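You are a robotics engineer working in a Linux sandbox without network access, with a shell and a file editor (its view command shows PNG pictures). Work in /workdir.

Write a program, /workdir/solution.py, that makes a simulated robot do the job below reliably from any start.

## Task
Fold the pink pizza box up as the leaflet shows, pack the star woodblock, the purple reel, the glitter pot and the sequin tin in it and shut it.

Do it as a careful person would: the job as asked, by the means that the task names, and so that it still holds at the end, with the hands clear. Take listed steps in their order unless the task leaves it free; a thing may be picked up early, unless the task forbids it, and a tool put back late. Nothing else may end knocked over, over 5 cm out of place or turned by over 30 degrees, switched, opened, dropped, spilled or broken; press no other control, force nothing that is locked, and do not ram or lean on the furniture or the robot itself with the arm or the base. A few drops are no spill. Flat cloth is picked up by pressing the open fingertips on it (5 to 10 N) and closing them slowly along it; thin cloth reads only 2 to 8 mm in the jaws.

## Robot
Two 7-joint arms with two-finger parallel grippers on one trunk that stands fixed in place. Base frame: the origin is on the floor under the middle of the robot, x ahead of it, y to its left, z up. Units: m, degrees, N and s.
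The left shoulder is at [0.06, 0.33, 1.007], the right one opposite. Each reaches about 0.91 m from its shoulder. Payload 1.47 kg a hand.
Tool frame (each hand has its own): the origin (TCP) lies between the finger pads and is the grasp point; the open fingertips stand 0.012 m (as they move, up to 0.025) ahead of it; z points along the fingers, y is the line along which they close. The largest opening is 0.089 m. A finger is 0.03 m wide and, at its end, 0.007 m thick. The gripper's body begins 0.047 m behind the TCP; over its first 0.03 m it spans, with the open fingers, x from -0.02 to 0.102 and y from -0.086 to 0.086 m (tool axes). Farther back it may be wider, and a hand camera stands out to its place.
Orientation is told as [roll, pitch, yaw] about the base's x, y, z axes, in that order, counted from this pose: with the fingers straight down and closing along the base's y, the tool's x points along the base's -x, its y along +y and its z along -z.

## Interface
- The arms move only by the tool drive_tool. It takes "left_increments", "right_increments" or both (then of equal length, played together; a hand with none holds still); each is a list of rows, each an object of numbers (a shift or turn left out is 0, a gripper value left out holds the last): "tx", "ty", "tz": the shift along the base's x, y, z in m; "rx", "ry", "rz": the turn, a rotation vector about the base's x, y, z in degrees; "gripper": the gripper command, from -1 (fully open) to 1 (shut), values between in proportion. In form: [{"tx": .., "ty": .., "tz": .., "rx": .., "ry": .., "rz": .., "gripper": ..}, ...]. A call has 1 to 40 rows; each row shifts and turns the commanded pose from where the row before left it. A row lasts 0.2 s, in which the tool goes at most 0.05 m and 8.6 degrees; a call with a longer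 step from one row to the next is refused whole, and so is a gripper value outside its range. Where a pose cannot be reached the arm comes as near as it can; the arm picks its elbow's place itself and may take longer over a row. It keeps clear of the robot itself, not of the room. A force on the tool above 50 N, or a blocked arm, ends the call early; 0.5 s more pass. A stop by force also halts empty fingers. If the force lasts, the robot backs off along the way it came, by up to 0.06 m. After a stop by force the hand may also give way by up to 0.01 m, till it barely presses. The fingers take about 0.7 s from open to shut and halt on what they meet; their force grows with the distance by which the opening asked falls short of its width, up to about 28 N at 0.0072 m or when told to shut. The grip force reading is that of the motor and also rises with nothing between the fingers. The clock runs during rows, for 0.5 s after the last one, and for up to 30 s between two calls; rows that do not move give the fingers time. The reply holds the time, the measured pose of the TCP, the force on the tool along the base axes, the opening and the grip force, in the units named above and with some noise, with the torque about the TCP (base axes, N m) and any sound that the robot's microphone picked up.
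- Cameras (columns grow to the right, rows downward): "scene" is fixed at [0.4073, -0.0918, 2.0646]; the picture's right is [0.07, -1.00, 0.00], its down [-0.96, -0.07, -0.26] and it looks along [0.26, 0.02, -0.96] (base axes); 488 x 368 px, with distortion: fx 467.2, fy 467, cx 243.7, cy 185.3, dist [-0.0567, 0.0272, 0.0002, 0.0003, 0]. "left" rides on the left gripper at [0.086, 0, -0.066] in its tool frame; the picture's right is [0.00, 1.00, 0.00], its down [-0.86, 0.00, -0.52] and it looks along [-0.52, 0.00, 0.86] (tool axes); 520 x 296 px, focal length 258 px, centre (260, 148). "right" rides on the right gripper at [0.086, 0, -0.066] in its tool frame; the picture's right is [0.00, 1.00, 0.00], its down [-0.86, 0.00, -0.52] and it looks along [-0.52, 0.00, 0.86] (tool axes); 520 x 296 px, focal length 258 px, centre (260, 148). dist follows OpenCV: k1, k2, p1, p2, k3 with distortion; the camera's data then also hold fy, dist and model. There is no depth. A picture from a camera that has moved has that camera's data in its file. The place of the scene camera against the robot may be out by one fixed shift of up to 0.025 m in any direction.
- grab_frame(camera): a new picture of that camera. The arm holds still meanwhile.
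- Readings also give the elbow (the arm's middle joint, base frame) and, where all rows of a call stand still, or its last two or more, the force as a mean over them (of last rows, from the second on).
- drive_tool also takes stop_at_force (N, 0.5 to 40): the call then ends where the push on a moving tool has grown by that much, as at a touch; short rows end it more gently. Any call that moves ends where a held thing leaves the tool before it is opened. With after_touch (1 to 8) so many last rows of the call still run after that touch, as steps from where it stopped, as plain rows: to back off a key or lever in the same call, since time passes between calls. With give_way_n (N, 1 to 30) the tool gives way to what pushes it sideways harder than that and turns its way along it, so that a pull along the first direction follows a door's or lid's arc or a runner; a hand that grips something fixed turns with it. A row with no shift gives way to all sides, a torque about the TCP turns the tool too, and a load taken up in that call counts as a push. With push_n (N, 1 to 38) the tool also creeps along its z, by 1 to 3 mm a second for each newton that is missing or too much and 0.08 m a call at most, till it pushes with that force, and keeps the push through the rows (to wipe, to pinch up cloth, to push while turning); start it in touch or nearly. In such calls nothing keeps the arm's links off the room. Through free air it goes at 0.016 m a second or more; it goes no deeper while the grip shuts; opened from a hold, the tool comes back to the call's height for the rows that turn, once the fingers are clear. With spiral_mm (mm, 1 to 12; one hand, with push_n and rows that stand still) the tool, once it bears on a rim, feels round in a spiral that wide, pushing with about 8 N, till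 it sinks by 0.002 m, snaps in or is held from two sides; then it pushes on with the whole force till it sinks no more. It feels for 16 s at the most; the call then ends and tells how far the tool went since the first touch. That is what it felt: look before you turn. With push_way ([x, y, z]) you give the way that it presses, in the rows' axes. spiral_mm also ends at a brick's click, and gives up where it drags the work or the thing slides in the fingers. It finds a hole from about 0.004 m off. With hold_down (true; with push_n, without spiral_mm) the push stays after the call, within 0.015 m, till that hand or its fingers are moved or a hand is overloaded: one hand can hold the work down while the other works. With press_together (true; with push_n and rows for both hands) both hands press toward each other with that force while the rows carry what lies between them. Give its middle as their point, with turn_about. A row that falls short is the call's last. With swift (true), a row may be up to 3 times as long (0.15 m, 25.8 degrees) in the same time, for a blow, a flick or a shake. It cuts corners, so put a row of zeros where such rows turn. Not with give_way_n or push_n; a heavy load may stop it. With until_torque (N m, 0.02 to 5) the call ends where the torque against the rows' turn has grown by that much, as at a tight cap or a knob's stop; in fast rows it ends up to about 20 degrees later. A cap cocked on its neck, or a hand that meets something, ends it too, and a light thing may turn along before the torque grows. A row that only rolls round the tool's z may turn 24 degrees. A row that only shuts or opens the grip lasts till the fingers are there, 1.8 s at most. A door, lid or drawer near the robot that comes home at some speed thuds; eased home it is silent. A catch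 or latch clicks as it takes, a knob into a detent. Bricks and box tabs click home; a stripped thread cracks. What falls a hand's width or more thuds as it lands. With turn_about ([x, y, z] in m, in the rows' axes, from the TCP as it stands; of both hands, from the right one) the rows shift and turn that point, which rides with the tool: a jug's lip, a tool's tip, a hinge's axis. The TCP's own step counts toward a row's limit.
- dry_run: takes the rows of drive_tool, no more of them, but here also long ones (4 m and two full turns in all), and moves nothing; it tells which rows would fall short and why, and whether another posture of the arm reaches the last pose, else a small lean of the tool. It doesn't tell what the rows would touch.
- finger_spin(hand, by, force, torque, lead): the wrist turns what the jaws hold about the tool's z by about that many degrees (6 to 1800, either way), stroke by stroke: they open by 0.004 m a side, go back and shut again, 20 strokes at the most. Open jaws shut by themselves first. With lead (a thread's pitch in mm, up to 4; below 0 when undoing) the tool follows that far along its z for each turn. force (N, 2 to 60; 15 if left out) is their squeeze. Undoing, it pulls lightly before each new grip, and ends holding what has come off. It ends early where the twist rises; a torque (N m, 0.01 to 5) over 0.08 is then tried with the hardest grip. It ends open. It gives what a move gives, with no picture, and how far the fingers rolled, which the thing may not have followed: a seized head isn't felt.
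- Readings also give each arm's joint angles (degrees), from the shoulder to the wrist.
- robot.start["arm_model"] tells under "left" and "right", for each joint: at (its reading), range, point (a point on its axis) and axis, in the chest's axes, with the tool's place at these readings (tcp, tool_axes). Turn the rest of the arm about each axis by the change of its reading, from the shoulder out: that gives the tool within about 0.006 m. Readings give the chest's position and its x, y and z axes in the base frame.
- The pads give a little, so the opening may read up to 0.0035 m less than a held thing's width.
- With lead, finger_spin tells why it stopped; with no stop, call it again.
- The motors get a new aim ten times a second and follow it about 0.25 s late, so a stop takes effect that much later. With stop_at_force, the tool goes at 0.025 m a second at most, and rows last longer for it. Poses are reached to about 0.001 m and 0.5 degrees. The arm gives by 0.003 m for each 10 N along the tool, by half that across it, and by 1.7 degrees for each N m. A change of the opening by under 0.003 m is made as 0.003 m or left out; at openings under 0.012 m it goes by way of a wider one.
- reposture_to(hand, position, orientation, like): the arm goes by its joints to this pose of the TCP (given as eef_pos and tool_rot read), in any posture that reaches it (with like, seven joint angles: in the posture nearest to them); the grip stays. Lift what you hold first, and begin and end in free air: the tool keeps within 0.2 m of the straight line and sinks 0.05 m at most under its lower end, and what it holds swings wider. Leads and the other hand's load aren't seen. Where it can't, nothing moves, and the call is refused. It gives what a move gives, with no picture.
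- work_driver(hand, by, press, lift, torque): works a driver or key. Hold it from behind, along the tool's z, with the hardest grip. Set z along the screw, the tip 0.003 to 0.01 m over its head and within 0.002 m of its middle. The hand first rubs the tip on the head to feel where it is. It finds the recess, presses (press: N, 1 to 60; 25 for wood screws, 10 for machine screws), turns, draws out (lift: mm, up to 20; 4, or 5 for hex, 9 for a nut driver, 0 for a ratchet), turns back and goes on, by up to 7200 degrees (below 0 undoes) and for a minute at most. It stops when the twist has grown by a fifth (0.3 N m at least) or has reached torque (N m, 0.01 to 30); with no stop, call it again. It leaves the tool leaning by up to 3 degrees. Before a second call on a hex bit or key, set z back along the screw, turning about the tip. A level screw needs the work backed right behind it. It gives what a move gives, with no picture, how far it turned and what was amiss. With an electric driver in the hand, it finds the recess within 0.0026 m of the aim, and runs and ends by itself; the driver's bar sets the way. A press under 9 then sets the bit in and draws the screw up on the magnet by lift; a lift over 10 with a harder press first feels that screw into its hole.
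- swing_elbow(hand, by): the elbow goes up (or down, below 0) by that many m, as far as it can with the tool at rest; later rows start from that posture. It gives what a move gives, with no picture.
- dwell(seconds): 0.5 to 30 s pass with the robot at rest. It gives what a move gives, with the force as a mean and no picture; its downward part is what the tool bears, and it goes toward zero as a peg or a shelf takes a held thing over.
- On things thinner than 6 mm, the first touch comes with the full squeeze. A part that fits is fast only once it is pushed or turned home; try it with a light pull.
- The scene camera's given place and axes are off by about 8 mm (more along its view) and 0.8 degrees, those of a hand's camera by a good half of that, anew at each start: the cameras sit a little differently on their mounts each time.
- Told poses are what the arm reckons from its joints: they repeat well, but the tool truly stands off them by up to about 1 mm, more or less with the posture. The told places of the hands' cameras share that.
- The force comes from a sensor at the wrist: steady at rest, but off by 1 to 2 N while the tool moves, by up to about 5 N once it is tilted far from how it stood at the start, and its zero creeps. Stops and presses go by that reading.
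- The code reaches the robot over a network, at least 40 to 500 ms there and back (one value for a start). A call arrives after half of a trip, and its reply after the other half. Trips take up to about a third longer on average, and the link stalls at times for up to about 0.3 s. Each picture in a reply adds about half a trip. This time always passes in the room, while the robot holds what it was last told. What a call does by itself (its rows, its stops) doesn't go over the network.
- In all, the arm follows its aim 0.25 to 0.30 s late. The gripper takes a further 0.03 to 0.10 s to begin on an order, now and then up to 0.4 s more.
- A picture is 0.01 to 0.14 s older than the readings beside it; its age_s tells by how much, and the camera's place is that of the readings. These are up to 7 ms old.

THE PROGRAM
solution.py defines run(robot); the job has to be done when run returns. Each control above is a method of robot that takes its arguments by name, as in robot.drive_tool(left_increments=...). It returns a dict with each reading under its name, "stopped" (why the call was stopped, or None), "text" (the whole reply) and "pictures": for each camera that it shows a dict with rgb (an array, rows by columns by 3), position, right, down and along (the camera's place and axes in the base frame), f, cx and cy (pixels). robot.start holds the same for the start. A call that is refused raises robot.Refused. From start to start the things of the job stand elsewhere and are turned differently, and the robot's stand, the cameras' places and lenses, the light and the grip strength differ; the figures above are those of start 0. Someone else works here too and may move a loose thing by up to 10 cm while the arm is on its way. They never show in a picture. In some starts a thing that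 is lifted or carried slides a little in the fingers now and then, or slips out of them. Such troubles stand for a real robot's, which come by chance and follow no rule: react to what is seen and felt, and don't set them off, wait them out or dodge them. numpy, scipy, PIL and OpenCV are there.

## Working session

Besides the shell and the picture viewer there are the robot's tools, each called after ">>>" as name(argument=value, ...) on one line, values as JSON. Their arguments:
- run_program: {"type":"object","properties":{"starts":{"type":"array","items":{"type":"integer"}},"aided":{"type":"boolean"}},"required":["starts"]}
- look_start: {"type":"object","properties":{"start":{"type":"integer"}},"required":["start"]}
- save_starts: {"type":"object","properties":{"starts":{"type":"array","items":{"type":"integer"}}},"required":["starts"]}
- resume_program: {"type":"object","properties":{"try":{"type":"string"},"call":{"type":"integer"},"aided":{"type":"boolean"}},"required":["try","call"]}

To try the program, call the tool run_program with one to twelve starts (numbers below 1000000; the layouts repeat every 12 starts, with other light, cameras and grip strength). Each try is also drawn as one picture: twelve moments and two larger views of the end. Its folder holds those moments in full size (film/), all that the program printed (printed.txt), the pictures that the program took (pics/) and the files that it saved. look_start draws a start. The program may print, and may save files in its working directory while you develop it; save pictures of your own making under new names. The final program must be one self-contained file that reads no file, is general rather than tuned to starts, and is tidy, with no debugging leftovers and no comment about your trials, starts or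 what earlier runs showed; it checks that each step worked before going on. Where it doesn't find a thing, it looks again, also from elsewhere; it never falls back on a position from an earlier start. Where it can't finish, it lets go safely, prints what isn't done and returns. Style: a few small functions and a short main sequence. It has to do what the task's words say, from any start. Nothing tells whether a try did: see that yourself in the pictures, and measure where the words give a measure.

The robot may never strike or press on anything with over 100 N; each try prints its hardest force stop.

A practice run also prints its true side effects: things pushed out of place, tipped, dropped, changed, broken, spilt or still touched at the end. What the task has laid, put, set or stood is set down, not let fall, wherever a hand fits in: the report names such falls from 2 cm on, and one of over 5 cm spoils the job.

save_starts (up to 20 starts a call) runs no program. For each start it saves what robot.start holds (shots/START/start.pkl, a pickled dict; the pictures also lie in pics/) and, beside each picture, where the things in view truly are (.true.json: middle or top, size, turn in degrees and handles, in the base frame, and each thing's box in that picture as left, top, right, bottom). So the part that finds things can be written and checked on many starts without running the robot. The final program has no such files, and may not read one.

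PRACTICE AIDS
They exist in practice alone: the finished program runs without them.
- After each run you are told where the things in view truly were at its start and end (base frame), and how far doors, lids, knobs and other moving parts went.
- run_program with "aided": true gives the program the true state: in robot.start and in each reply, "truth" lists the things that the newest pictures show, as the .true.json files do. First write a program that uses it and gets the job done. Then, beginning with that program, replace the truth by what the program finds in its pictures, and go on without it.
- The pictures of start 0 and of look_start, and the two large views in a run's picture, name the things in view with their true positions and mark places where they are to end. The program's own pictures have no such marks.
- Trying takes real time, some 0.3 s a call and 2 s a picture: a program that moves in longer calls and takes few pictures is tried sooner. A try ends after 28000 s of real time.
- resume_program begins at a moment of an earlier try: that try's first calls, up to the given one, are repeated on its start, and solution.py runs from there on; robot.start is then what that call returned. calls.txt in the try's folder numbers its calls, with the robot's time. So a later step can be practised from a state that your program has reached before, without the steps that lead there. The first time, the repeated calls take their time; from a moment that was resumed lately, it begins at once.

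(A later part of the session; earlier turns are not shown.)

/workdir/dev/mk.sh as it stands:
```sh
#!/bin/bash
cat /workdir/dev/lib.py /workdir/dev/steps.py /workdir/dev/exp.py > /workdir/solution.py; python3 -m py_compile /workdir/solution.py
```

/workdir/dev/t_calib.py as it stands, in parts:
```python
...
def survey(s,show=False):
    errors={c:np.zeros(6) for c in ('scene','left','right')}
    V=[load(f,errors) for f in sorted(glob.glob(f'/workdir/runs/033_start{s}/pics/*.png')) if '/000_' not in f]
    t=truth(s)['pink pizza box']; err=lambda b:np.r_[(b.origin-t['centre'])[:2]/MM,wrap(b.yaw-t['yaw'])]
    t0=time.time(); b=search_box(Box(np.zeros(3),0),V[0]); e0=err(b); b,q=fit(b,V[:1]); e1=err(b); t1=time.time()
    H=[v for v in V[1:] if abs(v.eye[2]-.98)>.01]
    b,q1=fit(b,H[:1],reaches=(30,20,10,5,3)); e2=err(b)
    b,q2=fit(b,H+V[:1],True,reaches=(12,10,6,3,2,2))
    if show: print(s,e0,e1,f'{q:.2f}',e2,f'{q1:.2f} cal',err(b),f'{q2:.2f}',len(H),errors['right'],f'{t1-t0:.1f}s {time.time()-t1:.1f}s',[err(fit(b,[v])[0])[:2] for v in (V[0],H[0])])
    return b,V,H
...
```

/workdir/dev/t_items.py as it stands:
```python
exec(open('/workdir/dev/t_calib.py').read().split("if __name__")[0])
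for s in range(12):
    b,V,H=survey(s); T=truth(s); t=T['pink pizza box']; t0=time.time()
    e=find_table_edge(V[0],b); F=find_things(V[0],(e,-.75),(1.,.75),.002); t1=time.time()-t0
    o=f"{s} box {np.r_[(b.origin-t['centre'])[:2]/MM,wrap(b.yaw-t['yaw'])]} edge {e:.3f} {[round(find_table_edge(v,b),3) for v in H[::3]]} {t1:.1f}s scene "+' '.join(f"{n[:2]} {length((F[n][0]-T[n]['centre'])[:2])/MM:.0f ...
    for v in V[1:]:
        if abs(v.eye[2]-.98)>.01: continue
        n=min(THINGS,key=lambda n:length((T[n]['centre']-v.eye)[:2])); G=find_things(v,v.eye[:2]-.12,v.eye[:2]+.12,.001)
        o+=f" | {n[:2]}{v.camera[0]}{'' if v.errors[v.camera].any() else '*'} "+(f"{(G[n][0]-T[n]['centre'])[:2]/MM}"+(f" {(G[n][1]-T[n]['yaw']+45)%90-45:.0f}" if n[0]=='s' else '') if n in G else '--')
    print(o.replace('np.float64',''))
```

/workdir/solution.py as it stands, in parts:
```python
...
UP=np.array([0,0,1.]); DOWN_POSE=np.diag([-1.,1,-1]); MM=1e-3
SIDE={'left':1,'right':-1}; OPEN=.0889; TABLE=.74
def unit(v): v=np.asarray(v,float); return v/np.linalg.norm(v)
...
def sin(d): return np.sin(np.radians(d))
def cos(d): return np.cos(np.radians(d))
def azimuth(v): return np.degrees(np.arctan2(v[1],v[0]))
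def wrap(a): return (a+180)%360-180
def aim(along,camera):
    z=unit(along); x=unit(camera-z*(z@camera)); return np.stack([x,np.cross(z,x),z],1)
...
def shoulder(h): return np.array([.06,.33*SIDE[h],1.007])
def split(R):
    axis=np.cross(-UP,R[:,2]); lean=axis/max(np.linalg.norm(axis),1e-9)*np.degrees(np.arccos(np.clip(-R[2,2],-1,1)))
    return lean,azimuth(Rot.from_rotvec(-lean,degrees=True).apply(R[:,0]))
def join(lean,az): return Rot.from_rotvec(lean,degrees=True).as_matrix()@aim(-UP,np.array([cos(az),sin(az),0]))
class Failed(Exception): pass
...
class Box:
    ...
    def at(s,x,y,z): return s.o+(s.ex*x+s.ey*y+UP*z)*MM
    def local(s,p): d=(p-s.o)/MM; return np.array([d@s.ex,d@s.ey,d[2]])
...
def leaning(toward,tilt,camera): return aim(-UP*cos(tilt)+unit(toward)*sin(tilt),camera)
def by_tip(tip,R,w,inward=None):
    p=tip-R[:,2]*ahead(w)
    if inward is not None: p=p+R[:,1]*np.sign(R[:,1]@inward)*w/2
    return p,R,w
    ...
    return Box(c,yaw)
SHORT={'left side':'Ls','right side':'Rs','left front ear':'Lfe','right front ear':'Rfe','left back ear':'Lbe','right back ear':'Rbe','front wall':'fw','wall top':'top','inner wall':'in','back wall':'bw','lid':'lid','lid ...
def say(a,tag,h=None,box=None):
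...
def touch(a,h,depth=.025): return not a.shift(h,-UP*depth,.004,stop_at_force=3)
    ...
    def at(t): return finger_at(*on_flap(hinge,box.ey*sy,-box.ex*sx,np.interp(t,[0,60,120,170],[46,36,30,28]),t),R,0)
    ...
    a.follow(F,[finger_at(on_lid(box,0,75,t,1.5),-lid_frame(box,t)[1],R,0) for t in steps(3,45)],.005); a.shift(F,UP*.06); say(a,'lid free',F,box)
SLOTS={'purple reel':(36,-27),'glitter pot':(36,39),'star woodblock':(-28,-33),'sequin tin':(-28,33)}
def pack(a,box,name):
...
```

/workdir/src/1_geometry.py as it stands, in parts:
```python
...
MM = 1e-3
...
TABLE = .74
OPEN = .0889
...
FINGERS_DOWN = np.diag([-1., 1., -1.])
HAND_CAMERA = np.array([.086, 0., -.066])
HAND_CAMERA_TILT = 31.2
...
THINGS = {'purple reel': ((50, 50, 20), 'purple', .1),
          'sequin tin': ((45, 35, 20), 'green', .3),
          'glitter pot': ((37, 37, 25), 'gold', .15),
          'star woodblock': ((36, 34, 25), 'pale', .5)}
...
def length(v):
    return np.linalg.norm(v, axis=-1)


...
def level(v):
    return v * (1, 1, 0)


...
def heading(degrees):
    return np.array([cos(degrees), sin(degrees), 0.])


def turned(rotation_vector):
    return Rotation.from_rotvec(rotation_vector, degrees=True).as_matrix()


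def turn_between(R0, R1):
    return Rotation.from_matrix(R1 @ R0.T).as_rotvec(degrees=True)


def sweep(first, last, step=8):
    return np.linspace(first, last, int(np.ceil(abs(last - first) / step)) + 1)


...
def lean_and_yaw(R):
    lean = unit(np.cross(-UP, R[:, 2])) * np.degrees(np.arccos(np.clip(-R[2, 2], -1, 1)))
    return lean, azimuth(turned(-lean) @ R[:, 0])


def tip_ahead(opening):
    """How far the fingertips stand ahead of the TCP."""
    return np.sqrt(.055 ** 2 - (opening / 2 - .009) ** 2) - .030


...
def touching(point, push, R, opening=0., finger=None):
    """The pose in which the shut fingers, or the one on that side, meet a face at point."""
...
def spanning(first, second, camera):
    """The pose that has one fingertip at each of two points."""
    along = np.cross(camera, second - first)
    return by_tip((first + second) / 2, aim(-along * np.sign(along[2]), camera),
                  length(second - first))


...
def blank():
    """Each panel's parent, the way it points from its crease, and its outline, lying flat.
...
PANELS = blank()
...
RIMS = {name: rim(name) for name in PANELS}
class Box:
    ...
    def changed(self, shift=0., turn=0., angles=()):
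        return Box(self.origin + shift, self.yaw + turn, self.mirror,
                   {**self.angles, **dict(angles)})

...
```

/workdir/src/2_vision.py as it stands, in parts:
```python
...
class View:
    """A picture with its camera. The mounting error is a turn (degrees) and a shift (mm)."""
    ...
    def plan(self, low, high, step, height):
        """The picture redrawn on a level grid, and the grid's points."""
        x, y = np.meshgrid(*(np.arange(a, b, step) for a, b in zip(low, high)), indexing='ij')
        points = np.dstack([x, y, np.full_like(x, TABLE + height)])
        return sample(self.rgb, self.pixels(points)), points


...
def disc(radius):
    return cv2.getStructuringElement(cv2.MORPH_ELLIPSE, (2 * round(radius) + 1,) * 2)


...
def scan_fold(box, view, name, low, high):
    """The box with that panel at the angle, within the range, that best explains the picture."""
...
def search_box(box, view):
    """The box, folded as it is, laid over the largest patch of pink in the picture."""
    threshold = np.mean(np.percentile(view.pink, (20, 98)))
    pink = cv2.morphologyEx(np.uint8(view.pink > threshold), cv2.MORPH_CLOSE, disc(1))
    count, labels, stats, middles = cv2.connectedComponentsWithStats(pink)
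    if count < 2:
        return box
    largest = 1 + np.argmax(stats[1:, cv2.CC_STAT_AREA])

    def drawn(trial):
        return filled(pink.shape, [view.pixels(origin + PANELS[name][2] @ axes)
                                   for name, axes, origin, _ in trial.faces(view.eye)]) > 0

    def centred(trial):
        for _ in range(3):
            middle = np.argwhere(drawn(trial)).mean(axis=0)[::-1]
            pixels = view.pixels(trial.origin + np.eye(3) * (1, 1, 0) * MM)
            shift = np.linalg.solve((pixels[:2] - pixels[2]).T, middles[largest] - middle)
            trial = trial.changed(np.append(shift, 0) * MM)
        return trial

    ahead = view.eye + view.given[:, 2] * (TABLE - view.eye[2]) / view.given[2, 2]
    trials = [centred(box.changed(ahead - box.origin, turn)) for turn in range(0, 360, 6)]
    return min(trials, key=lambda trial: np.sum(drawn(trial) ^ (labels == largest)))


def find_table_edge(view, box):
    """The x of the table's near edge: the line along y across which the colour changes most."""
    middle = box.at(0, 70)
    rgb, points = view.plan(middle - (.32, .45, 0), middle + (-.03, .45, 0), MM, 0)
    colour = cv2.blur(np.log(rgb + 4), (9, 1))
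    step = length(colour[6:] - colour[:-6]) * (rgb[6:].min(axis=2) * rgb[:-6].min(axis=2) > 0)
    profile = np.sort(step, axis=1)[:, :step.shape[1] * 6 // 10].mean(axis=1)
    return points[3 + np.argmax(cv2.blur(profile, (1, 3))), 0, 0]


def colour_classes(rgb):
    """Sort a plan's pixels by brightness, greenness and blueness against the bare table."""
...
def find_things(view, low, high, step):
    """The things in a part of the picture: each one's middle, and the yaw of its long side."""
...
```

```bash
cd /workdir; sed -i 's/for a, b in zip(low, high)), indexing/for a, b in zip(low[:2], high)), indexing/' src/2_vision.py; python3 dev/t_items.py
```

```text
0 box [1.1 2.1 0.4] edge 0.533 [(0.531)] 0.1s scene pu 2 se 3 gl 2 st 3 | pul* [-0.5 -4.2] | gll* [ 0.6 -4.7] | stl* [-0.2 -4.7] 0 | ser [0.4 2.2] -0
1 box [-0.1  1.   0.8] edge 0.477 [(0.482), (0.482)] 0.1s scene pu 4 se 5 gl 3 st 4 | pul [-0.   0.6] | gll [ 0.9 -0.2] | stl [ 1.5 -0.3] 3 | ser [-0.8  2.3] 0
2 box [-0.9  0.7  0.6] edge 0.479 [(0.48), (0.426)] 0.1s scene pu 8 se 5 gl 4 st 4 | pul [0.2 0.3] | stl [0.4 1.1] 1 | glr [-1.5  1.2] | ser [-1.1  2.1] 1
3 box [-0.8 -1.5 -0.5] edge 0.480 [(0.42), (0.479)] 0.1s scene pu 2 se 6 gl 1 st 2 | pul [-0.5 -2.1] | gll [ 0.2 -3.4] | stl [-0.9 -1.8] -0 | ser [-1.1 -0.8] -0
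4 box [  -5.1  149.8 -178.9] edge 0.438 [(0.48)] 0.1s scene pu 25 se -- gl 8 st 26 | pul* [3.4 2.5] | stl* [4.3 2.4] 1 | glr [ 0.7 -0.2] | ser [0.1 0.6] 1
5 box [ 0.4 -1.3 -0.8] edge 0.480 [(0.481), (0.48)] 0.1s scene pu 2 se 5 gl 4 st 2 | pul [-0.2 -0.5] | gll [ 0.7 -0.3] | stl [-0.4 -1. ] -1 | ser [-1.5 -3.1] -0
6 box [ 0.4 -1.4  0.1] edge 0.479 [(0.48), (0.48)] 0.1s scene pu 4 se 4 gl 5 st 3 | pul [-0.  -0.5] | gll [ 0.7 -0.4] | stl [ 0.6 -0.6] -1 | ser [-0.9 -2.1] 0
7 box [1.5 1.1 0.4] edge 0.478 [(0.435)] 0.1s scene pu 3 se 2 gl 2 st 5 | gll* [-5.9 -1.2] | pur [1.6 2.1] | str [1.6 2.4] -0 | ser [1.8 1.1] -1
8 box [ 0.6 -0.1  0.6] edge 0.480 [(0.482)] 0.1s scene pu 4 se 3 gl 3 st 3 | pul* [-2.9 -4.1] | gll* [-2.6 -3. ] | str [1.1 0.7] 0 | ser [0.8 1.3] 1
9 box [-0.4 -1.7 -0.6] edge 0.479 [(0.48), (0.48)] 0.1s scene pu 2 se 5 gl 5 st 2 | pul [-0.7 -1. ] | stl [-0.3 -1.9] 0 | glr [-0.2 -1.7] | ser [-0.2 -1.6] -0
10 box [-0.  -0.   0.3] edge 0.480 [(0.442), (0.481)] 0.1s scene pu 3 se 8 gl 4 st 3 | pul [0.8 0.9] | gll [2.  1.2] | stl [1.7 1.9] 0 | ser [-1.2 -2. ] 1
11 box [-0.  -0.1  0. ] edge 0.479 [(0.481), (0.482)] 0.1s scene pu 4 se 2 gl 1 st 4 | pul [-0.3  0.3] | stl [0.9 0.5] -0 | glr [-0.8  1.2] | ser [-1.6  1.6] 0
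```

```bash
cd /workdir; cat dev/kin.py | head -40; grep -E "front up|rolled|left:|backed|rolling|ear:|wall:" runs/025_start1/printed.txt | cut -c1-200 | tail -16; cut -c1-200 runs/026_start1/printed.txt | tail -8; grep -E "seated|off|click" runs/027_start1/printed.txt | cut -c1-200; cut -c1-220 runs/032_start1/printed.txt | tail -22
```

```text
import numpy as np, pickle
from scipy.spatial.transform import Rotation as Rot
from scipy.optimize import least_squares
S=pickle.load(open('/workdir/shots/0/start.pkl','rb'))
M=S['arm_model']; CH=np.array([0,0,1.007])
def rod(a,t):
    K=np.array([[0,-a[2],a[1]],[a[2],0,-a[0]],[-a[1],a[0],0]]); return np.eye(3)+np.sin(t)*K+(1-np.cos(t))*K@K
def fk(h,q,all=False):
    m=M[h]; R=np.eye(3); t=np.zeros(3); pts=[]
    for i in range(7):
        a=np.array(m['axis'][i]); a=a/np.linalg.norm(a); p=np.array(m['point'][i])
        pts.append(R@p+t+CH)
        r=rod(a,np.radians(q[i]-m['at'][i])); t=t+R@(p-r@p); R=R@r
    P=R@np.array(m['tcp'])+t+CH; A=R@np.array(m['tool_axes']).T
    return (P,A,np.array(pts)) if all else (P,A)
def ik(h,p,R,q0=None):
    m=M[h]; rg=np.array(m['range'])
    q0=np.clip(np.array(m['at'] if q0 is None else q0,float),rg[:,0]+1,rg[:,1]-1)
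    lo,hi=rg[:,0].copy(),rg[:,1].copy(); lo[6]=-720; hi[6]=720
    def f(q):
        P,A=fk(h,q); return np.r_[(P-p)*1000,Rot.from_matrix(A@R.T).as_rotvec(degrees=True)*3,(q-q0)*.003]
    s=least_squares(f,q0,bounds=(lo,hi),max_nfev=60); q=s.x; q[6]=(q[6]+180)%360-180
    return q,np.linalg.norm(s.fun[:6])
R0=np.diag([-1.,1,-1])
def Rof(rpy): return Rot.from_euler('xyz',rpy,degrees=True).as_matrix()@R0
if __name__=='__main__':
    print(fk('right',[19.4, 40.1, -14.4, 71.9, 9.7, 69.1, -175.2]))
    for h in ('left','right'):
        for yaw in (0,90,180,-90):
            print(h,yaw,*[np.round(x,1) for x in ik(h,np.array([.6,0,.77]),Rof([0,0,yaw]))])
    for tilt in (0,10,20,30,40,50,60,70):
        for r in np.arange(.66,.92,.004):
            q,e=ik('right',np.array([.06+r,-.33,.755]),Rof([0,-tilt,0]),[0,60,0,60,0,40,0])
            if e>.7: break
            ql=q
        print(tilt,round(r-.004,3),np.round(ql))
[25] left: [0.567, 0.068, 0.741] -176.0 0 Rs=86 Rfe=-10 Rbe=-10 | tip [-80.5  33.2  83.3] F [ 0.1 -1.3 -1.6] w 0.036
[53] left: [0.569, -0.071, 0.741] 0.0 0 Ls=87 Rs=86 Lfe=-12 Rfe=-10 Lbe=-12 Rbe=-10 | tip [-80.8  33.3  84.1] F [-2.  -0.2 -1.5] w 0.036
[74] ear: [0.523, -0.071, 0.741] 0.0 0 Ls=78 Rs=86 Lfe=90 Rfe=-10 Lbe=-12 Rbe=-10 | tip [-48.9 -96.   54.4] F [-0.1 -0.3  0.1] w 0.0
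[77] wall: [0.523, -0.071, 0.741] 1.0 0 Ls=87 Rs=86 Lfe=90 Lbe=-12 Rbe=-10 | tip [-108.   -55.    55.1] F [-0.5 -0.4  0.2] w 0.0
[82] ear: [0.523, -0.071, 0.741] 1.0 0 Ls=87 Rs=77 Lfe=90 Rfe=86 Lbe=-12 Rbe=-10 | tip [ 49.  -96.3  55. ] F [-0.4 -0.4  0.2] w 0.0
[85] wall: [0.522, -0.071, 0.741] 0.0 0 Ls=87 Rs=86 Lfe=90 Rfe=86 Lbe=-12 Rbe=-10 | tip [106.7 -54.2  53.8] F [-0.5 -0.3  0.1] w 0.0
[89] front up: [0.522, -0.071, 0.741] 0.0 0 Ls=87 Rs=86 Lfe=90 Rfe=89 Lbe=-12 Rbe=-10 fw=85 top=7 in=6 | tip [-50.  -73.7  86. ] F [-0.8 -2.2  0.7] w 0.036
[90] rolled: [0.522, -0.071, 0.741] 0.0 0 Ls=87 Rs=85 Lfe=94 Rfe=93 Lbe=-12 Rbe=-10 fw=91 top=29 in=12 | tip [-49.8 -50.9  77.2] F [-1.3 -4.   4.1] w 0.0365
[91] rolled: [0.522, -0.07, 0.741] 0.0 0 Ls=86 Rs=86 Lfe=95 Rfe=96 Lbe=-12 Rbe=-10 fw=91 top=67 in=12 | tip [-49.7 -37.6  59.5] F [-1.4 -2.8  4.7] w 0.036
[92] rolled: [0.522, -0.07, 0.741] 0.0 0 Ls=89 Rs=89 Lfe=95 Rfe=96 Lbe=-12 Rbe=-10 fw=91 top=90 in=12 | tip [-48.7 -35.9  40.8] F [-0.5 -2.5  7.2] w 0.0368
[94] left: [0.522, -0.07, 0.741] 0.0 0 Ls=87 Rs=86 Lfe=90 Rfe=86 Lbe=-12 Rbe=-9 fw=52 top=46 | tip [ -62.6 -125.6   87.2] F [-0.6 -0.4  0.4] w 0.036
[99] backed: [0.522, -0.07, 0.741] 0.0 0 Ls=87 Rs=86 Lfe=90 Rfe=88 Lbe=-12 Rbe=-9 fw=83 top=54 in=2 | tip [  1.  -77.7  41.8] F [-0.9 -1.4  1. ] w 0.0461
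[100] rolling: [0.522, -0.07, 0.741] 0.0 0 Ls=87 Rs=87 Lfe=90 Rfe=90 Lbe=-12 Rbe=-9 fw=85 top=83 in=8 | tip [ -0.2 -72.3  30.5] F [0.1 0.3 3.9] w 0.0408
[101] rolling: [0.522, -0.07, 0.741] 0.0 0 Ls=90 Rs=90 Lfe=89 Rfe=89 Lbe=-12 Rbe=-9 fw=85 top=94 in=17 | tip [ -0.2 -71.9  24.7] F [-0.4  0.   3.2] w 0.0344
[102] rolling: [0.522, -0.07, 0.741] 0.0 0 Ls=90 Rs=90 Lfe=89 Rfe=89 Lbe=-12 Rbe=-9 fw=88 top=97 in=46 | tip [ -0.1 -75.2  18.1] F [0.8 1.7 1.5] w 0.0237
[103] rolling: [0.522, -0.07, 0.741] 0.0 0 Ls=90 Rs=90 Lfe=89 Rfe=89 Lbe=-12 Rbe=-9 fw=88 top=97 in=60 | tip [ -0.2 -77.6  17.8] F [-1.   5.8  3.8] w 0.0184
[4] w 21 grip 8.1: [0.522, -0.07, 0.741] 0.0 0 Ls=90 Rs=90 Lfe=90 Rfe=90 Lbe=-12 fw=89 top=97 in=59 | tip [  1.  -76.3   6.2] F [ 2.6 -0.6  4.5] w 0.0243
[5] w 18 grip 11.4: [0.522, -0.07, 0.741] 0.0 0 Ls=89 Rs=89 Lfe=89 Rfe=89 Lbe=-12 fw=88 top=92 in=66 | tip [  0.5 -77.1   6.2] F [5.1 1.7 2.7] w 0.0232
[6] w 15 grip 12.5: [0.522, -0.07, 0.741] 0.0 0 Ls=88 Rs=88 Lfe=89 Rfe=89 Lbe=-12 fw=88 top=86 in=77 | tip [  0.  -78.6   6.1] F [3.9 2.8 5.2] w 0.0208
[7] w 12 grip 11.2: [0.522, -0.07, 0.741] 0.0 0 Ls=88 Rs=88 Lfe=89 Rfe=89 Lbe=-12 fw=89 top=76 in=93 | tip [ -0.1 -80.5   6.1] F [4.1 4.5 4.2] w 0.0168
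[8] shut: [0.522, -0.07, 0.741] 0.0 0 Ls=88 Rs=88 Lfe=90 Rfe=90 Lbe=-12 fw=90 top=72 in=109 | tip [ -0.3 -83.7   6.3] F [ 2.2 -0.9  6.7] w 0.0091
[10] up: [0.521, -0.07, 0.741] 0.0 0 Ls=88 Rs=88 Lfe=90 Rfe=90 Lbe=-12 fw=90 top=72 in=108 | tip [ -1.3 -83.8   6.5] F [2.9 0.8 2.1] w 0.0091
[11] opened: [0.521, -0.07, 0.741] 0.0 0 Ls=88 Rs=88 Lfe=90 Rfe=90 Lbe=-12 fw=89 top=76 in=103 | tip [ -1.8 -83.9   6.9] F [-0.5 -0.5  0.4] w 0.0304
[13] end: [0.521, -0.07, 0.741] 0.0 0 Ls=88 Rs=88 Lfe=90 Rfe=90 Lbe=-12 fw=89 top=76 in=102 | tip [ -4.3 -83.9 105.7] F [-0.1 -0.5  0. ] w 0.0304
   >> 5 heard: click, click
[5] seated: [0.521, -0.07, 0.741] 0.0 0 Ls=88 Rs=88 Lfe=90 Rfe=90 Lbe=-12 Rbe=-9 fw=90 top=81 in=98 | tip [  0.6 -80.6  42. ] F [-6.  -1.6 12.1] w 0.0
[6] off: [0.521, -0.07, 0.741] 0.0 0 Ls=88 Rs=88 Lfe=90 Rfe=90 Lbe=-12 Rbe=-9 fw=89 top=81 in=98 | tip [ -0.  -82.   76.1] F [-0.5 -0.7  0.1] w 0.0
[30] front held: [0.564, -0.069, 0.741] 1.0 0 Ls=88 Rs=88 Rfe=90 Lbe=90 Rbe=91 fw=89 top=81 in=98 bw=27 flap=59 | tip [  1.3 -78.2  43.2] F [-4.3 -0.8 12. ] w 0.0
[34] lid 135: [0.564, -0.069, 0.742] 1.0 0 Ls=88 Rs=88 Rfe=90 fw=89 top=81 in=98 lid=44 flap=59 Lw=94 Rw=92 | tip [  0.2 -15.3 144.2] F [-0.1  2.5 -1.8] w 0.0
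[35] straddled: [0.564, -0.069, 0.741] 1.0 0 Rfe=90 Lbe=90 Rbe=91 fw=89 top=83 in=96 bw=91 lid=44 flap=59 Lw=94 | tip [ 0.1 68.1 60.6] F [ 0.1  1.9 -1. ] w 0.0776
[37] let go: [0.564, -0.071, 0.741] 0.0 0 Rfe=90 Lbe=90 Rbe=91 fw=89 top=83 in=96 bw=91 lid=43 Lw=94 Rw=92 | tip [  -0.7 -157.7   68.3] F [-0.5 -0.2  1.1] w 0.0
[38] lid 163: [0.564, -0.088, 0.741] 1.0 0 Lbe=90 Rbe=91 fw=89 top=83 in=96 bw=91 lid=66 flap=59 Lw=94 Rw=92 | tip [-0.6 54.6 47.6] F [0.1 1.1 0.6] w 0.0723
[41] ready: [0.564, -0.088, 0.741] 1.0 0 Lbe=90 Rbe=91 fw=89 top=83 in=96 bw=91 lid=65 flap=59 Lw=94 Rw=92 | tip [  -1.2 -120.4   52.5] F [-0.4 -0.5  0.9] w 0.0
[42] flap pushed: [0.565, -0.088, 0.741] 1.0 0 Lbe=90 Rbe=91 fw=89 top=83 in=96 bw=89 lid=65 flap=92 Lw=94 Rw=92 | tip [   0.6 -103.3   45.5] F [ 0.1 -2.3  0.6] w 0.0
[43] flap pushed: [0.564, -0.088, 0.741] 1.0 0 Lbe=90 Rbe=91 fw=89 top=83 in=96 bw=85 lid=69 flap=107 Lw=94 Rw=92 | tip [ -0.3 -92.5  43.2] F [ 0.  -3.2  1.3] w 0.0
[43]   L: [0.564, -0.088, 0.741] 1.0 0 Lbe=90 Rbe=91 fw=89 top=83 in=96 bw=85 lid=69 flap=107 Lw=94 Rw=92 | tip [-0.2 55.4 49.4] F [-0.2  2.5  2.6] w 0.0728
[44] down: [0.564, -0.088, 0.741] 1.0 0 Lbe=89 Rbe=89 fw=89 top=83 in=96 bw=83 lid=72 flap=105 Lw=94 Rw=92 | tip [ 0.1 53.6 48. ] F [-1.9  1.5  7. ] w 0.0715
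[44]   F: [0.564, -0.088, 0.741] 1.0 0 Lbe=89 Rbe=89 fw=89 top=83 in=96 bw=83 lid=72 flap=105 Lw=94 Rw=92 | tip [ -0.4 -92.4  43.1] F [ 0.1 -2.8  1.1] w 0.0
[45] down: [0.564, -0.087, 0.741] 1.0 0 Lbe=89 Rbe=89 fw=89 top=83 in=96 bw=84 lid=75 flap=112 Lw=94 Rw=92 | tip [ 0.6 52.8 43.9] F [-2.1  1.1  9.5] w 0.072
[45]   F: [0.564, -0.087, 0.741] 1.0 0 Lbe=89 Rbe=89 fw=89 top=83 in=96 bw=84 lid=75 flap=112 Lw=94 Rw=92 | tip [ -0.4 -92.4  43.1] F [-0.2 -3.   0.9] w 0.0
[46] down: [0.564, -0.087, 0.741] 1.0 0 Lbe=89 Rbe=89 fw=89 top=83 in=96 bw=84 lid=76 flap=112 Lw=93 Rw=92 | tip [ 0.8 51.2 42.7] F [-2.4 -0.1 12.8] w 0.0744
[46]   F: [0.564, -0.087, 0.741] 1.0 0 Lbe=89 Rbe=89 fw=89 top=83 in=96 bw=84 lid=76 flap=112 Lw=93 Rw=92 | tip [ -0.5 -92.8  43. ] F [ 0.  -3.4  0.8] w 0.0
[47] F away: [0.565, -0.08, 0.741] 1.0 0 Lbe=89 Rbe=89 fw=89 top=83 in=96 bw=86 lid=85 flap=88 Lw=93 Rw=92 | tip [  -0.4 -123.    43.4] F [-0.6 -0.3  0.7] w 0.0
[48] pressed: [0.565, -0.08, 0.741] 1.0 0 Lbe=90 Rbe=90 fw=89 top=83 in=96 bw=87 lid=95 flap=84 Lw=93 Rw=92 | tip [ 0.8 52.1 22.9] F [-1.  -0.2  8.4] w 0.0736
[50] seen: [0.565, -0.08, 0.741] 1.0 0 Ls=90 Lbe=90 Rbe=90 fw=89 top=83 in=96 bw=87 lid=95 Lw=93 Rw=92
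[51] off: [0.564, -0.082, 0.741] 1.0 0 Lbe=90 Rbe=90 fw=89 top=83 in=96 bw=87 lid=95 flap=84 Lw=93 Rw=92 | tip [-0.6 54.8 44.7] F [ 0.   0.9 -1.2] w 0.0712
[53] off: [0.564, -0.082, 0.741] 1.0 0 Lbe=90 Rbe=90 fw=89 top=83 in=96 bw=87 lid=95 flap=84 Lw=93 Rw=92 | tip [ -0.9  55.3 144.4] F [ 0.1  0.9 -1.4] w 0.0712
[55] waited: [0.564, -0.082, 0.741] 1.0 0 Lbe=90 Rbe=90 fw=89 top=83 in=96 bw=87 lid=95 flap=84 Lw=93 Rw=92
[59] end: [0.564, -0.082, 0.741] 1.0 0 Ls=90 Rs=90 Lbe=90 fw=89 top=83 in=96 lid=95 flap=84 Lw=93 Rw=92
```

```bash
cd /workdir; python3 - <<'E'
s=open('src/2_vision.py').read()
old=s[s.index("    ahead = view.eye + view.given"):s.index("def find_table_edge")]
new='''    ahead = view.eye + view.given[:, 2] * (TABLE - view.eye[2]) / view.given[2, 2]
    trials = [centred(box.changed(ahead - box.origin, turn)) for turn in range(0, 360, 6)]
    trials.sort(key=lambda trial: np.sum(drawn(trial) ^ (labels == largest)))
    other_way = next(trial for trial in trials if abs(wrap(trial.yaw - trials[0].yaw)) > 90)
    return max((fit(trial, [view]) for trial in (trials[0], other_way)), key=lambda f: f[1])


'''
s=s.replace(old,new).replace("""    if count < 2:
        return box
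""","""    if count < 2:
        return box, 0.
""").replace('''"""The box, folded as it is, laid over the largest patch of pink in the picture."""''','''"""Fit the box, folded as it is, to the largest patch of pink in the picture."""''')
open('src/2_vision.py','w').write(s)
s=open('dev/t_calib.py').read()
s=s.replace("b=search_box(Box(np.zeros(3),0),V[0]); e0=err(b); b,q=fit(b,V[:1])","b,q=search_box(Box(np.zeros(3),0),V[0]); e0=err(b)")
open('dev/t_calib.py','w').write(s)
E
cat > src/3_hand.py <<'E'


# ---------------------------------------------------------------- moving

class Job:
    """The robot, its latest readings, and what is known of the table."""

    def __init__(self, robot):
        self.robot, self.reading = robot, robot.start
        self.hands = [Hand(self, side) for side in SIDE]
        self.errors = {camera: np.zeros(6) for camera in ('scene', *SIDE)}
        self.box = Box(np.zeros(3), 0)
        self.edge = None
        self.clicks = 0

    def call(self, control, **arguments):
        try:
            reply = getattr(self.robot, control)(**arguments)
        except self.robot.Refused as refusal:
            raise Failed(f'{control} was refused: {refusal}') from None
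        if 'left_eef_pos' in reply:
            self.reading = reply
        self.clicks += sum(heard.count('click') for heard in re.findall('heard.*', reply['text']))
        return reply

    def view(self, camera):
        picture = self.call('grab_frame', camera=camera)['pictures'][camera]
        return View(camera, picture, self.errors)

    def nearest_hand(self, point):
        return min(self.hands, key=lambda hand: hand.distance(point))

    @property
    def front_hand(self):
        return self.nearest_hand(-self.box.ey)

    @property
    def lid_hand(self):
        return self.nearest_hand(self.box.ey)


class Hand:
    """One arm. A pose is the TCP's position, the tool's axes and an opening (None: as it is)."""

    def __init__(self, job, side):
        self.job, self.side = job, side
        self.asked = self.opening
        self.pressing = self.resting = False

    @property
    def opening(self):
        return self.job.reading[self.side + '_opening']

    @property
    def force(self):
        return np.array(self.job.reading[self.side + '_ft_force'])

    @property
    def position(self):
        return np.array(self.job.reading[self.side + '_eef_pos'])

    @property
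    def axes(self):
        angles = self.job.reading[self.side + '_tool_rot']
        return Rotation.from_euler('xyz', angles, degrees=True).as_matrix() @ FINGERS_DOWN

    @property
    def tip(self):
        return self.position + self.axes[:, 2] * tip_ahead(self.opening)

    def distance(self, point):
        return length(level(point - shoulder(self.side)))

    def drive(self, rows, **options):
        self.resting = False
        return self.job.call('drive_tool', **{self.side + '_increments': rows}, **options)

    def rows(self, way, step):
        """The rows that lead through the poses, each with the pose at which it ends."""
        p, R, w = self.position, self.axes, self.asked
        rows = []
        for q, Q, v in way:
            v, turn = w if v is None else v, turn_between(R, Q)
            count = int(np.ceil(max(1, length(q - p) / step, length(turn) / 8.3)))
            for t in np.arange(1, count + 1) / count:
                row = dict(zip(('tx', 'ty', 'tz', 'rx', 'ry', 'rz'),
                               (np.append(q - p, turn) / count).tolist()))
                if v != w:
                    row['gripper'] = gripper(w + (v - w) * t)
                rows.append((row, (p + (q - p) * t, turned(turn * t) @ R, w + (v - w) * t)))
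            p, R, w = q, Q, v
        return rows

    def follow(self, way, step=.045, pause=0, carrying=False, **options):
        """Go through the poses. Tells whether a stop_at_force ended it; other stops are faults."""
        while way:
            rows = self.rows(way, step)
            done = min(len(rows), 40 - pause)
            still = [{}] * pause * (done == len(rows))
            reply = self.drive([row for row, _ in rows[:done]] + still, **options)
            if reply['stopped']:
                row = re.search(r'row (\d+)', reply['text'])
                done = min(done, int(row.group(1))) if row else done
            self.asked = rows[max(done - 1, 0)][1][2]
            if 'held thing' in (reply['stopped'] or ''):
                if carrying:
                    raise Failed('it slipped out of the fingers')
            elif reply['stopped']:
                if 'stop_at_force' in options:
                    return True
                raise Failed(f'the {self.side} hand was stopped: {reply["stopped"]}')
            way = [pose for _, pose in rows[max(done, 1):]]
        return False

    def shift(self, by, step=.045, **options):
        return self.follow([(self.position + by, self.axes, None)], step, **options)

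    def jaws(self, opening):
        self.asked = opening
        self.drive([{'gripper': gripper(opening)}])

    def travel(self, goal, over=.13):
        """Go up, across at that height over the table and down, the last of it by touch."""
        target, R, opening = goal
        (lean0, yaw0), (lean1, yaw1) = lean_and_yaw(self.axes), lean_and_yaw(R)
        start, end = (p + UP * max(0, TABLE + over - p[2]) for p in (self.position, target))
        out0, out1 = (azimuth(p - shoulder(self.side)) for p in (start, end))
        yaw0, yaw1 = out0 + wrap(yaw0 - out0), out1 + wrap(yaw1 - out1)
        swing = np.hypot(yaw1 - yaw0, length(lean1 - lean0))
        count = int(np.ceil(max(1, length(end - start) / .044, swing / 8)))
        way = [(start, self.axes, None)] + [
            (start + (end - start) * t,
             turned(lean0 + (lean1 - lean0) * t) @ aim(-UP, heading(yaw0 + (yaw1 - yaw0) * t)),
             opening) for t in np.arange(1, count + 1) / count]
        guarded = min(end[2] - target[2], max(.015, TABLE + .055 - target[2]))
        self.follow(way + [(target + UP * guarded, R, opening)])
        for _ in range(2):
            if length(self.position - target) > .0012:
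                if self.follow([goal], .005, stop_at_force=10):
                    raise Failed(f'something is in the way of the {self.side} hand')
        if length(self.position - target) > .004 or length(turn_between(self.axes, R)) > 2.5:
            raise Failed(f'the {self.side} hand cannot reach its place')

    def touch_down(self, depth=.025):
        if not self.shift(-UP * depth, .004, stop_at_force=3):
            raise Failed(f'the {self.side} hand felt nothing under it')

    def press(self, force, rows=({},) * 6, keep=False):
        self.pressing = True
        self.drive(list(rows), push_n=force, push_way=[0, 0, -1], hold_down=keep)

    def hold_down(self, force):
        """Press on what lies under the fingers and keep doing so, with no push sideways."""
        self.touch_down()
        self.press(force, keep=True)
        ease = self.rows([(self.position + level(self.force) * .0007, self.axes, None)], .003)
        self.press(force, [row for row, _ in ease], keep=True)

    def release(self):
        if self.pressing:
            self.pressing = False
            self.shift(UP * .012, .004)
            self.shift(UP * .06)

    def rest(self):
        """Go to the side, out of the scene camera's view, into a plain posture."""
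        if self.resting:
            return
        self.release()
        if self.position[2] < TABLE + .2:
            self.shift(UP * (TABLE + .22 - self.position[2]))
        home = np.array([.3, .42 * SIDE[self.side], TABLE + .24])
        try:
            self.job.call('reposture_to', hand=self.side, position=home.tolist(),
                          orientation=[0, 0, 180], like=[0, -20, 0, 120, 0, 80, 0])
        except Failed:
            self.travel((home, aim(-UP, heading(0)), None), .24)
        self.resting = True

    def look_down(self, point, height, yaw=0):
        """A picture from straight above a point, with the fingers shut."""
        R = leaning(heading(yaw), HAND_CAMERA_TILT, heading(yaw))
        goal = level(point) + UP * (TABLE + height) - R @ HAND_CAMERA
        self.travel((goal, R, 0.), height - .1)
        self.drive([{}])
        return self.job.view(self.side)


def gripper(opening):
    return float(np.clip(1 - 2 * opening / OPEN, -1, 1))
E
cat > src/4_place.py <<'E'


# ---------------------------------------------------------------- finding and placing the box

BALANCE = 70  # y of the flat blank's centre of mass
WORK_POINT = {'side': (81.5, 35), 'front': (35, -150), 'lid': (80, 256)}  # laid on the table's edge


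def overview(job):
    for hand in job.hands:
        hand.rest()
    return job.view('scene')


def find_box(job):
    """Find the box anywhere on the table with the scene camera."""
    for _ in range(3):
        view = overview(job)
        box, share = search_box(job.box, view)
        if share > .5:
            job.box = box
            return view
    raise Failed('the box is not to be seen')


def inspect(job, hand, y=BALANCE, height=.3, folds=()):
    """Measure the box from above. folds gives the range to search for each panel just folded."""
    view = hand.look_down(job.box.at(0, y) - (.02, 0, 0), height)
    box = job.box
    for name, low, high in folds:
        box = scan_fold(box, view, name, low, high)
    box, share = fit(box, [view], reaches=(8, 4, 2, 2))
    if share < .4:
        raise Failed('the box is not where it was')
    job.box = box
    return box.angles


def calibrate(job, hands):
    """Find how the cameras sit on their mounts from several views of the flat blank."""
    views = [find_box(job)]
    for hand in hands:
        for yaw, height in ((0, .3), (-80, .24), (0, .19), (80, .24)):
            point = job.box.at(0, BALANCE) + (-.03, .09 * sin(yaw), 0)
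            views.append(hand.look_down(point, height, yaw * SIDE[hand.side]))
        hand.rest()
    box, _ = fit(job.box, views[1:2], reaches=(30, 20, 10, 5))
    job.box, share = fit(box, views, calibrate=True, reaches=(14, 10, 6, 3, 2, 2))
    if share < .5:
        raise Failed('the pictures of the blank do not agree')
    job.edge = find_table_edge(views[0], job.box)


def way_to_work(job, stage):
    """The shift that brings the box before the robot, jutting out as that stage needs."""
    box, (x, y) = job.box, WORK_POINT[stage]
    near = min(box.at(x, y)[0], box.at(-x, y)[0])
    return np.array([job.edge - near, -box.at(0, BALANCE)[1], 0])


def bring(job, stage):
    """Slide the box to its place under a fingertip."""
    for _ in range(4):
        shift = way_to_work(job, stage)
        if abs(shift[0]) < .006 and abs(shift[1]) < .02:
            return
        for hand in job.hands:
            hand.rest()
        point = job.box.at(0, 10, 15)
        hand = job.nearest_hand(point + shift / 2)
        R = leaning(level(point - shoulder(hand.side)), 15, heading(0))
        hand.travel(by_tip(point, R, 0.), .19)
        hand.touch_down()
        rows = hand.rows([(hand.position + shift * 1.14, hand.axes, None)], .005)
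        for first in range(0, len(rows), 35):
            hand.press(10, [{}] * 5 * (first == 0) + [row for row, _ in rows[first:first + 35]])
        find_box(job)
    raise Failed('the box does not slide to its place')


def clamp(job, stage, hand, y, force=30):
    """Have the box in its place with that hand holding its floor down."""
    if hand.pressing:
        return
    bring(job, stage)
    box = job.box
    other, = set(job.hands) - {hand}
    front = hand is job.front_hand
    other.rest()
    far = box.ex * np.sign(box.ex[0])
    R = leaning(box.ey * (1 if front else -1), 35, far)
    hand.travel(by_tip(box.at(0, y, 18) + far * .012, R, 0.), .19)
    hand.hold_down(force)
    inspect(job, other, *((190, .33) if front else (-80, .28)))


def turn_round(job, hand, goal_yaw):
    """Take the blank by the side that stands and swing it round, so that the other is near."""
    sense = -SIDE[hand.side]
    inspect(job, hand)
    box = job.box
    R = aim(-UP, -box.ey)
    hand.travel(by_tip(box.at(84, 45, 19), R, .045))
    hand.follow([by_tip(box.at(82, 45, 16), R, .02)])
    hand.jaws(0.)
    if not .001 < hand.opening < .007:
        raise Failed('the side wall is not between the fingers')
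    start, middle = hand.position, box.at(0, BALANCE)
    angle = wrap(goal_yaw - box.yaw - 90 * sense) + 90 * sense
    way = []
    for t in np.linspace(0, 1, 38):
        x = np.interp(t, (0, .2, .8, 1), (middle[0], job.edge + .03, job.edge + .03, job.edge + .081))
        turn = turned(UP * angle * t)
        way.append(((x, middle[1] * (1 - t), TABLE + .002) + turn @ (start - middle), turn @ R, None))
    hand.follow(way + [(way[-1][0] - UP * .002, way[-1][1], None)], carrying=True)
    hand.jaws(.045)
    find_box(job)
    if abs(wrap(job.box.yaw - goal_yaw)) > 4:
        raise Failed('the blank did not turn with the hand')
E
cat > src/5_fold.py <<'E'


# ---------------------------------------------------------------- folding

def on_panel(crease, out, inward, radius, angle):
    """A point on the back of a panel folded from out toward inward, and the way to push it on."""
    push = inward * cos(angle) - out * sin(angle)
    return crease + ((out * cos(angle) + inward * sin(angle)) * radius - push * 1.5) * MM, push


def require(angles, name, low, high):
    if not low <= angles[name] <= high:
        raise Failed(f'{name} stands at {angles[name]:.0f} degrees')


def fold_side(job, s):
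    """Lift the near side from below, bend it well over, and let it spring back to upright."""
    clamp(job, 'side', job.front_hand, -45, 25)
    box, hand = job.box, job.lid_hand
    out, crease = box.ex * s, box.at(81.5 * s, 35, 1.5)

    def pose(angle):
        R = leaning(-out, np.interp(angle, (50, 125), (48, 25)), box.ey)
        return touching(*on_panel(crease, out, UP, 28, angle), R, .036, out)

    start, R, opening = pose(-33)
    hand.travel((start + out * .03, R, opening))
    hand.follow([pose(a) for a in sweep(-33, 125)], .008)
    for angle in range(133, 170, 5):
        hand.follow([pose(angle)], .008, pause=2)
        if hand.force @ on_panel(crease, out, UP, 28, 140)[1] < -11:
            break
    job.call('dwell', seconds=25)
    hand.follow([pose(a) for a in sweep(angle, 70, 16)], .012)
    job.box = box.changed(angles={('front ear', s): -10, ('back ear', s): -10})
    require(inspect(job, hand, 120, .3, [(('side', s), 0, 130)]), ('side', s), 75, 105)
    job.front_hand.rest()


def hold_for_front(job):
    clamp(job, 'front', job.lid_hand, 30)
    return job.box, job.front_hand


def hold_for_lid(job):
    clamp(job, 'lid', job.front_hand, 5)
    return job.box, job.lid_hand


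def fold_ear(job, name, s):
    """Sweep an ear right round against its side, from where it springs back to square."""
    front = name == 'front ear'
    box, hand = hold_for_front(job) if front else hold_for_lid(job)
    sign = -1 if front else 1
    out, inward = box.ey * sign, -box.ex * s
    R = aim(-UP, out)

    def pose(angle):
        radius = np.interp(angle, (0, 60, 120, 170), (46, 36, 30, 28))
        return touching(*on_panel(box.at(83.5 * s, 83.5 * sign, 20), out, inward, radius, angle), R)

    def at_side(angle, z):
        return touching(box.at(s * (83 + 36.5 * cos(angle)), 55 * sign, z), inward, R)

    hand.travel(pose(-40), .09)
    hand.follow([pose(a) for a in sweep(-40, 172)], .008, pause=2)
    hand.follow([pose(a) for a in sweep(172, 100, 15)], .012)
    hand.shift(UP * .035)
    if front:  # the sweep has spread the side a little
        hand.follow([at_side(55, 55), at_side(55, 20)], .02)
        hand.follow([at_side(93, 20)], .008, pause=1)
        hand.follow([at_side(70, 20), at_side(70, 55)], .012)
    angles = inspect(job, hand, -80 if front else 150, .28, [((name, s), -20, 130)])
    require(angles, (name, s), 70, 125)


def on_front(box, x, wall, roll, radius):
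    """A point on the back of the inner wall, with the front wall raised and rolled so far."""
    crease = box.at(x, -86.5, 1.5)
    for width, angle in ((38.5, wall), (6, wall + min(roll * .85, 90))):
        crease = crease + (UP * sin(angle) - box.ey * cos(angle)) * width * MM
    return on_panel(crease, -box.ey, UP, radius, wall + roll)


def raise_front(job):
    """Lift the front by its jutting corner, stand it against the ears and bend it over them."""
    box, hand = hold_for_front(job)

    def pose(wall, roll):
        skew = turned(UP * SIDE[hand.side] * np.interp(wall, (20, 70), (15, 0)))
        R = leaning(skew @ box.ey, np.interp(roll, (0, 110), (48, 25)), box.ex)
        point, push = on_front(box, np.interp(wall, (20, 90), (-66, -50)), wall, roll, 26)
        return touching(point, push, R, .036, -box.ey)

    start, R, opening = pose(-13, 0)
    hand.travel((start - box.ey * .035, R, opening))
    hand.follow([pose(a, 0) for a in sweep(-13, 93, 5)], .008, pause=2)
    hand.follow([pose(93, a) for a in sweep(0, 120)], .008, pause=6)
    hand.follow([pose(93, a) for a in sweep(120, 56, 16)]
                + [pose(a, 56) for a in sweep(93, 45, 16)], .012)
    hand.shift(UP * .02 - box.ey * .03)
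    job.box = box.changed(angles={'front wall': 52, 'wall top': 46})
    angles = inspect(job, hand, -100, .28, [('front wall', 0, 90), ('wall top', 0, 100)])
    require(angles, 'front wall', 25, 100)


def lock_front(job):
    """Roll the inner wall down with one finger behind the front wall, and press its tabs home."""
    box, hand = hold_for_front(job)
    upright, clicks = aim(-UP, box.ex), job.clicks

    def rolling(roll):
        behind = box.at(0, -88.5, np.interp(roll, (50, 120, 180), (22, 14, 16)))
        return spanning(behind, on_front(box, 0, 90, roll, 24)[0], box.ex)

    def pinching(opening, z):
        return by_tip(box.at(0, -87.5 + opening / 2, z), upright, opening * MM)

    start, R, opening = rolling(50)
    hand.travel((start - box.ey * .06, R, opening))
    hand.follow([rolling(a) for a in sweep(50, 150, 5)], .008, pause=2)
    hand.follow([pinching(24, 13), pinching(27, 6)], .004, pause=2)
    for opening in (24, 21, 18, 15, 12):
        hand.follow([pinching(opening, 6)], .003, pause=3)
    hand.jaws(0.)
    doubled = hand.opening < .013
    hand.jaws(.03)
    hand.travel(by_tip(box.at(0, -82, 52), upright, 0.), .085)
    if not doubled:
        raise Failed('the inner wall did not come against the front wall')
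    for x in (0, -45, 45):
        if job.clicks < clicks + 2:
            hand.travel(by_tip(box.at(x, -82, 52), upright, 0.), .03)
            hand.touch_down()
            hand.press(15)
            hand.release()
    job.box = box.changed(angles={'front wall': 89, 'wall top': 82, 'inner wall': 98})
    require(inspect(job, hand, -80, .28, [('front wall', 40, 100)]), 'front wall', 80, 100)
    if job.clicks == clicks:
        raise Failed('the tabs did not click into their slots')
    job.lid_hand.rest()


def lid_axes(box, angle):
    """The directions along the lid and out of its inner face, when raised by that angle."""
    return box.ey * cos(angle) + UP * sin(angle), UP * cos(angle) - box.ey * sin(angle)


def on_lid(box, x, radius, angle, off=0):
    along, normal = lid_axes(box, angle)
    return box.at(x, 86.5, 1.5) + (along * radius + normal * off) * MM


def raise_back(job):
    """Lift the lid by its jutting wing until the back wall stands, and let it sink back."""
    box, hand = hold_for_lid(job)

    def pose(angle):
        R = leaning(-box.ey, min(48, 90 - angle), box.ex)
        return touching(on_lid(box, -105, 170, angle, -1.5), lid_axes(box, angle)[1], R, .04, box.ey)

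    start, R, opening = pose(-7)
    hand.travel((start + box.ey * .04, R, opening), .19)
    hand.follow([pose(a) for a in sweep(-7, 20, 3)], .01)
    hand.follow([pose(a) for a in sweep(20, 92, 5)], .02, pause=2)
    hand.follow([pose(a) for a in sweep(92, 32, 6)], .02, pause=1)
    hand.shift(lid_axes(box, 35)[0] * .075)
    require(inspect(job, hand, 190, .36, [('back wall', 0, 80)]), 'back wall', 15, 70)


def start_crease(job, s):
    """Pinch a wing (s is its side) or the flap (s is 0) of the raised lid and twist it inward."""
    box, hand = hold_for_lid(job)
    name, lid = ('wing', s) if s else 'flap', box.angles['back wall'] + box.angles['lid']
    along, normal = lid_axes(box, lid)
    clear = .075 if s else .04

    def pose(angle, opening, back=0.):
        out = (box.ex * s if s else along) * cos(angle) + normal * sin(angle)
        if s:
            R, tip = aim(-along, out * s), on_lid(box, 77 * s, 170, lid) + out * .027
        else:
            R, tip = aim(-out, box.ex), on_lid(box, 0, 201.5, lid) + out * .012
        return by_tip(tip - R[:, 2] * back, R, opening)

    hand.travel(pose(0, .055, clear), .22)
    hand.follow([pose(0, .055)], .012)
    hand.follow([pose(0, .01), pose(0, 0.)], .004)
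    hand.jaws(0.)
    if not .001 < hand.opening < .007:
        raise Failed(f'{name} is not between the fingers')
    hand.follow([pose(a, 0.) for a in sweep(0, 100)], .012, pause=1)
    hand.follow([pose(a, 0.) for a in sweep(100, 55)], .02)
    hand.jaws(.03)
    hand.follow([pose(55, .03, clear)], .02)
    require(inspect(job, hand, 190, .36, [(name, 0, 110)]), name, 25, 110)


def lid_pose(box, angle):
    R = leaning(box.ey, 25, box.ex)
    return touching(on_lid(box, 0, 75, angle, 1.5), -lid_axes(box, angle)[1], R)


def hold_lid_flat(job):
    """Press the lid onto the table, which tips the tray up."""
    hand, box = job.front_hand, job.box
    if not hand.pressing:
        hand.travel(lid_pose(box, 55), .17)
        hand.follow([lid_pose(box, a) for a in sweep(55, 6)], .008)
        hand.hold_down(22)


def let_lid_up(job):
    hand = job.front_hand
    hand.pressing = False
    hand.follow([lid_pose(job.box, a) for a in sweep(3, 45)], .005)
    find_box(job)


def finish_crease(job, s, fold):
    """With the lid held flat, push a wing or the flap over to that angle."""
    hold_lid_flat(job)
    box, hand = job.box, job.lid_hand
    out = box.ex * s if s else box.ey
    crease = box.at(77 * s, 240 if s else 288, 1.5)
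    R = leaning(box.ex * s * .3 - box.ey, 25, box.ex)
    corner = R[:, 0] * s * .015 + (box.ey * abs(R[:, 1] @ box.ey) * .007 - UP * .003) * (-1 if s else 1)

    def pose(angle):
        point, _ = on_panel(crease, out, UP, np.interp(angle, (90, 130), (15, 21)), angle)
        return by_tip(point + corner, R, 0.)

    hand.travel((pose(90)[0] + out * .028, R, 0.), .08)
    hand.follow([pose(a) for a in sweep(90, fold)], .008, pause=1)
    if s:
        hand.press(8, [{}] * 6)
        hand.pressing = False
    hand.follow([pose(a) for a in sweep(fold, 85, 16)], .012)
    hand.shift(UP * .04)


FINISH = {('wing', -1): (-1, 166, 84), ('wing', 1): (1, 166, 84), 'flap': (0, 122, 50)}


def finish_creases(job):
    """The wings are to stand square. The flap stays springy, since that keeps the lid shut."""
    job.lid_hand.rest()
    job.front_hand.release()
    inspect(job, job.front_hand, -20, .33)
    for name, (s, fold, least) in FINISH.items():
        if job.box.angles[name] < least or not s:
            finish_crease(job, s, fold)
    job.lid_hand.rest()
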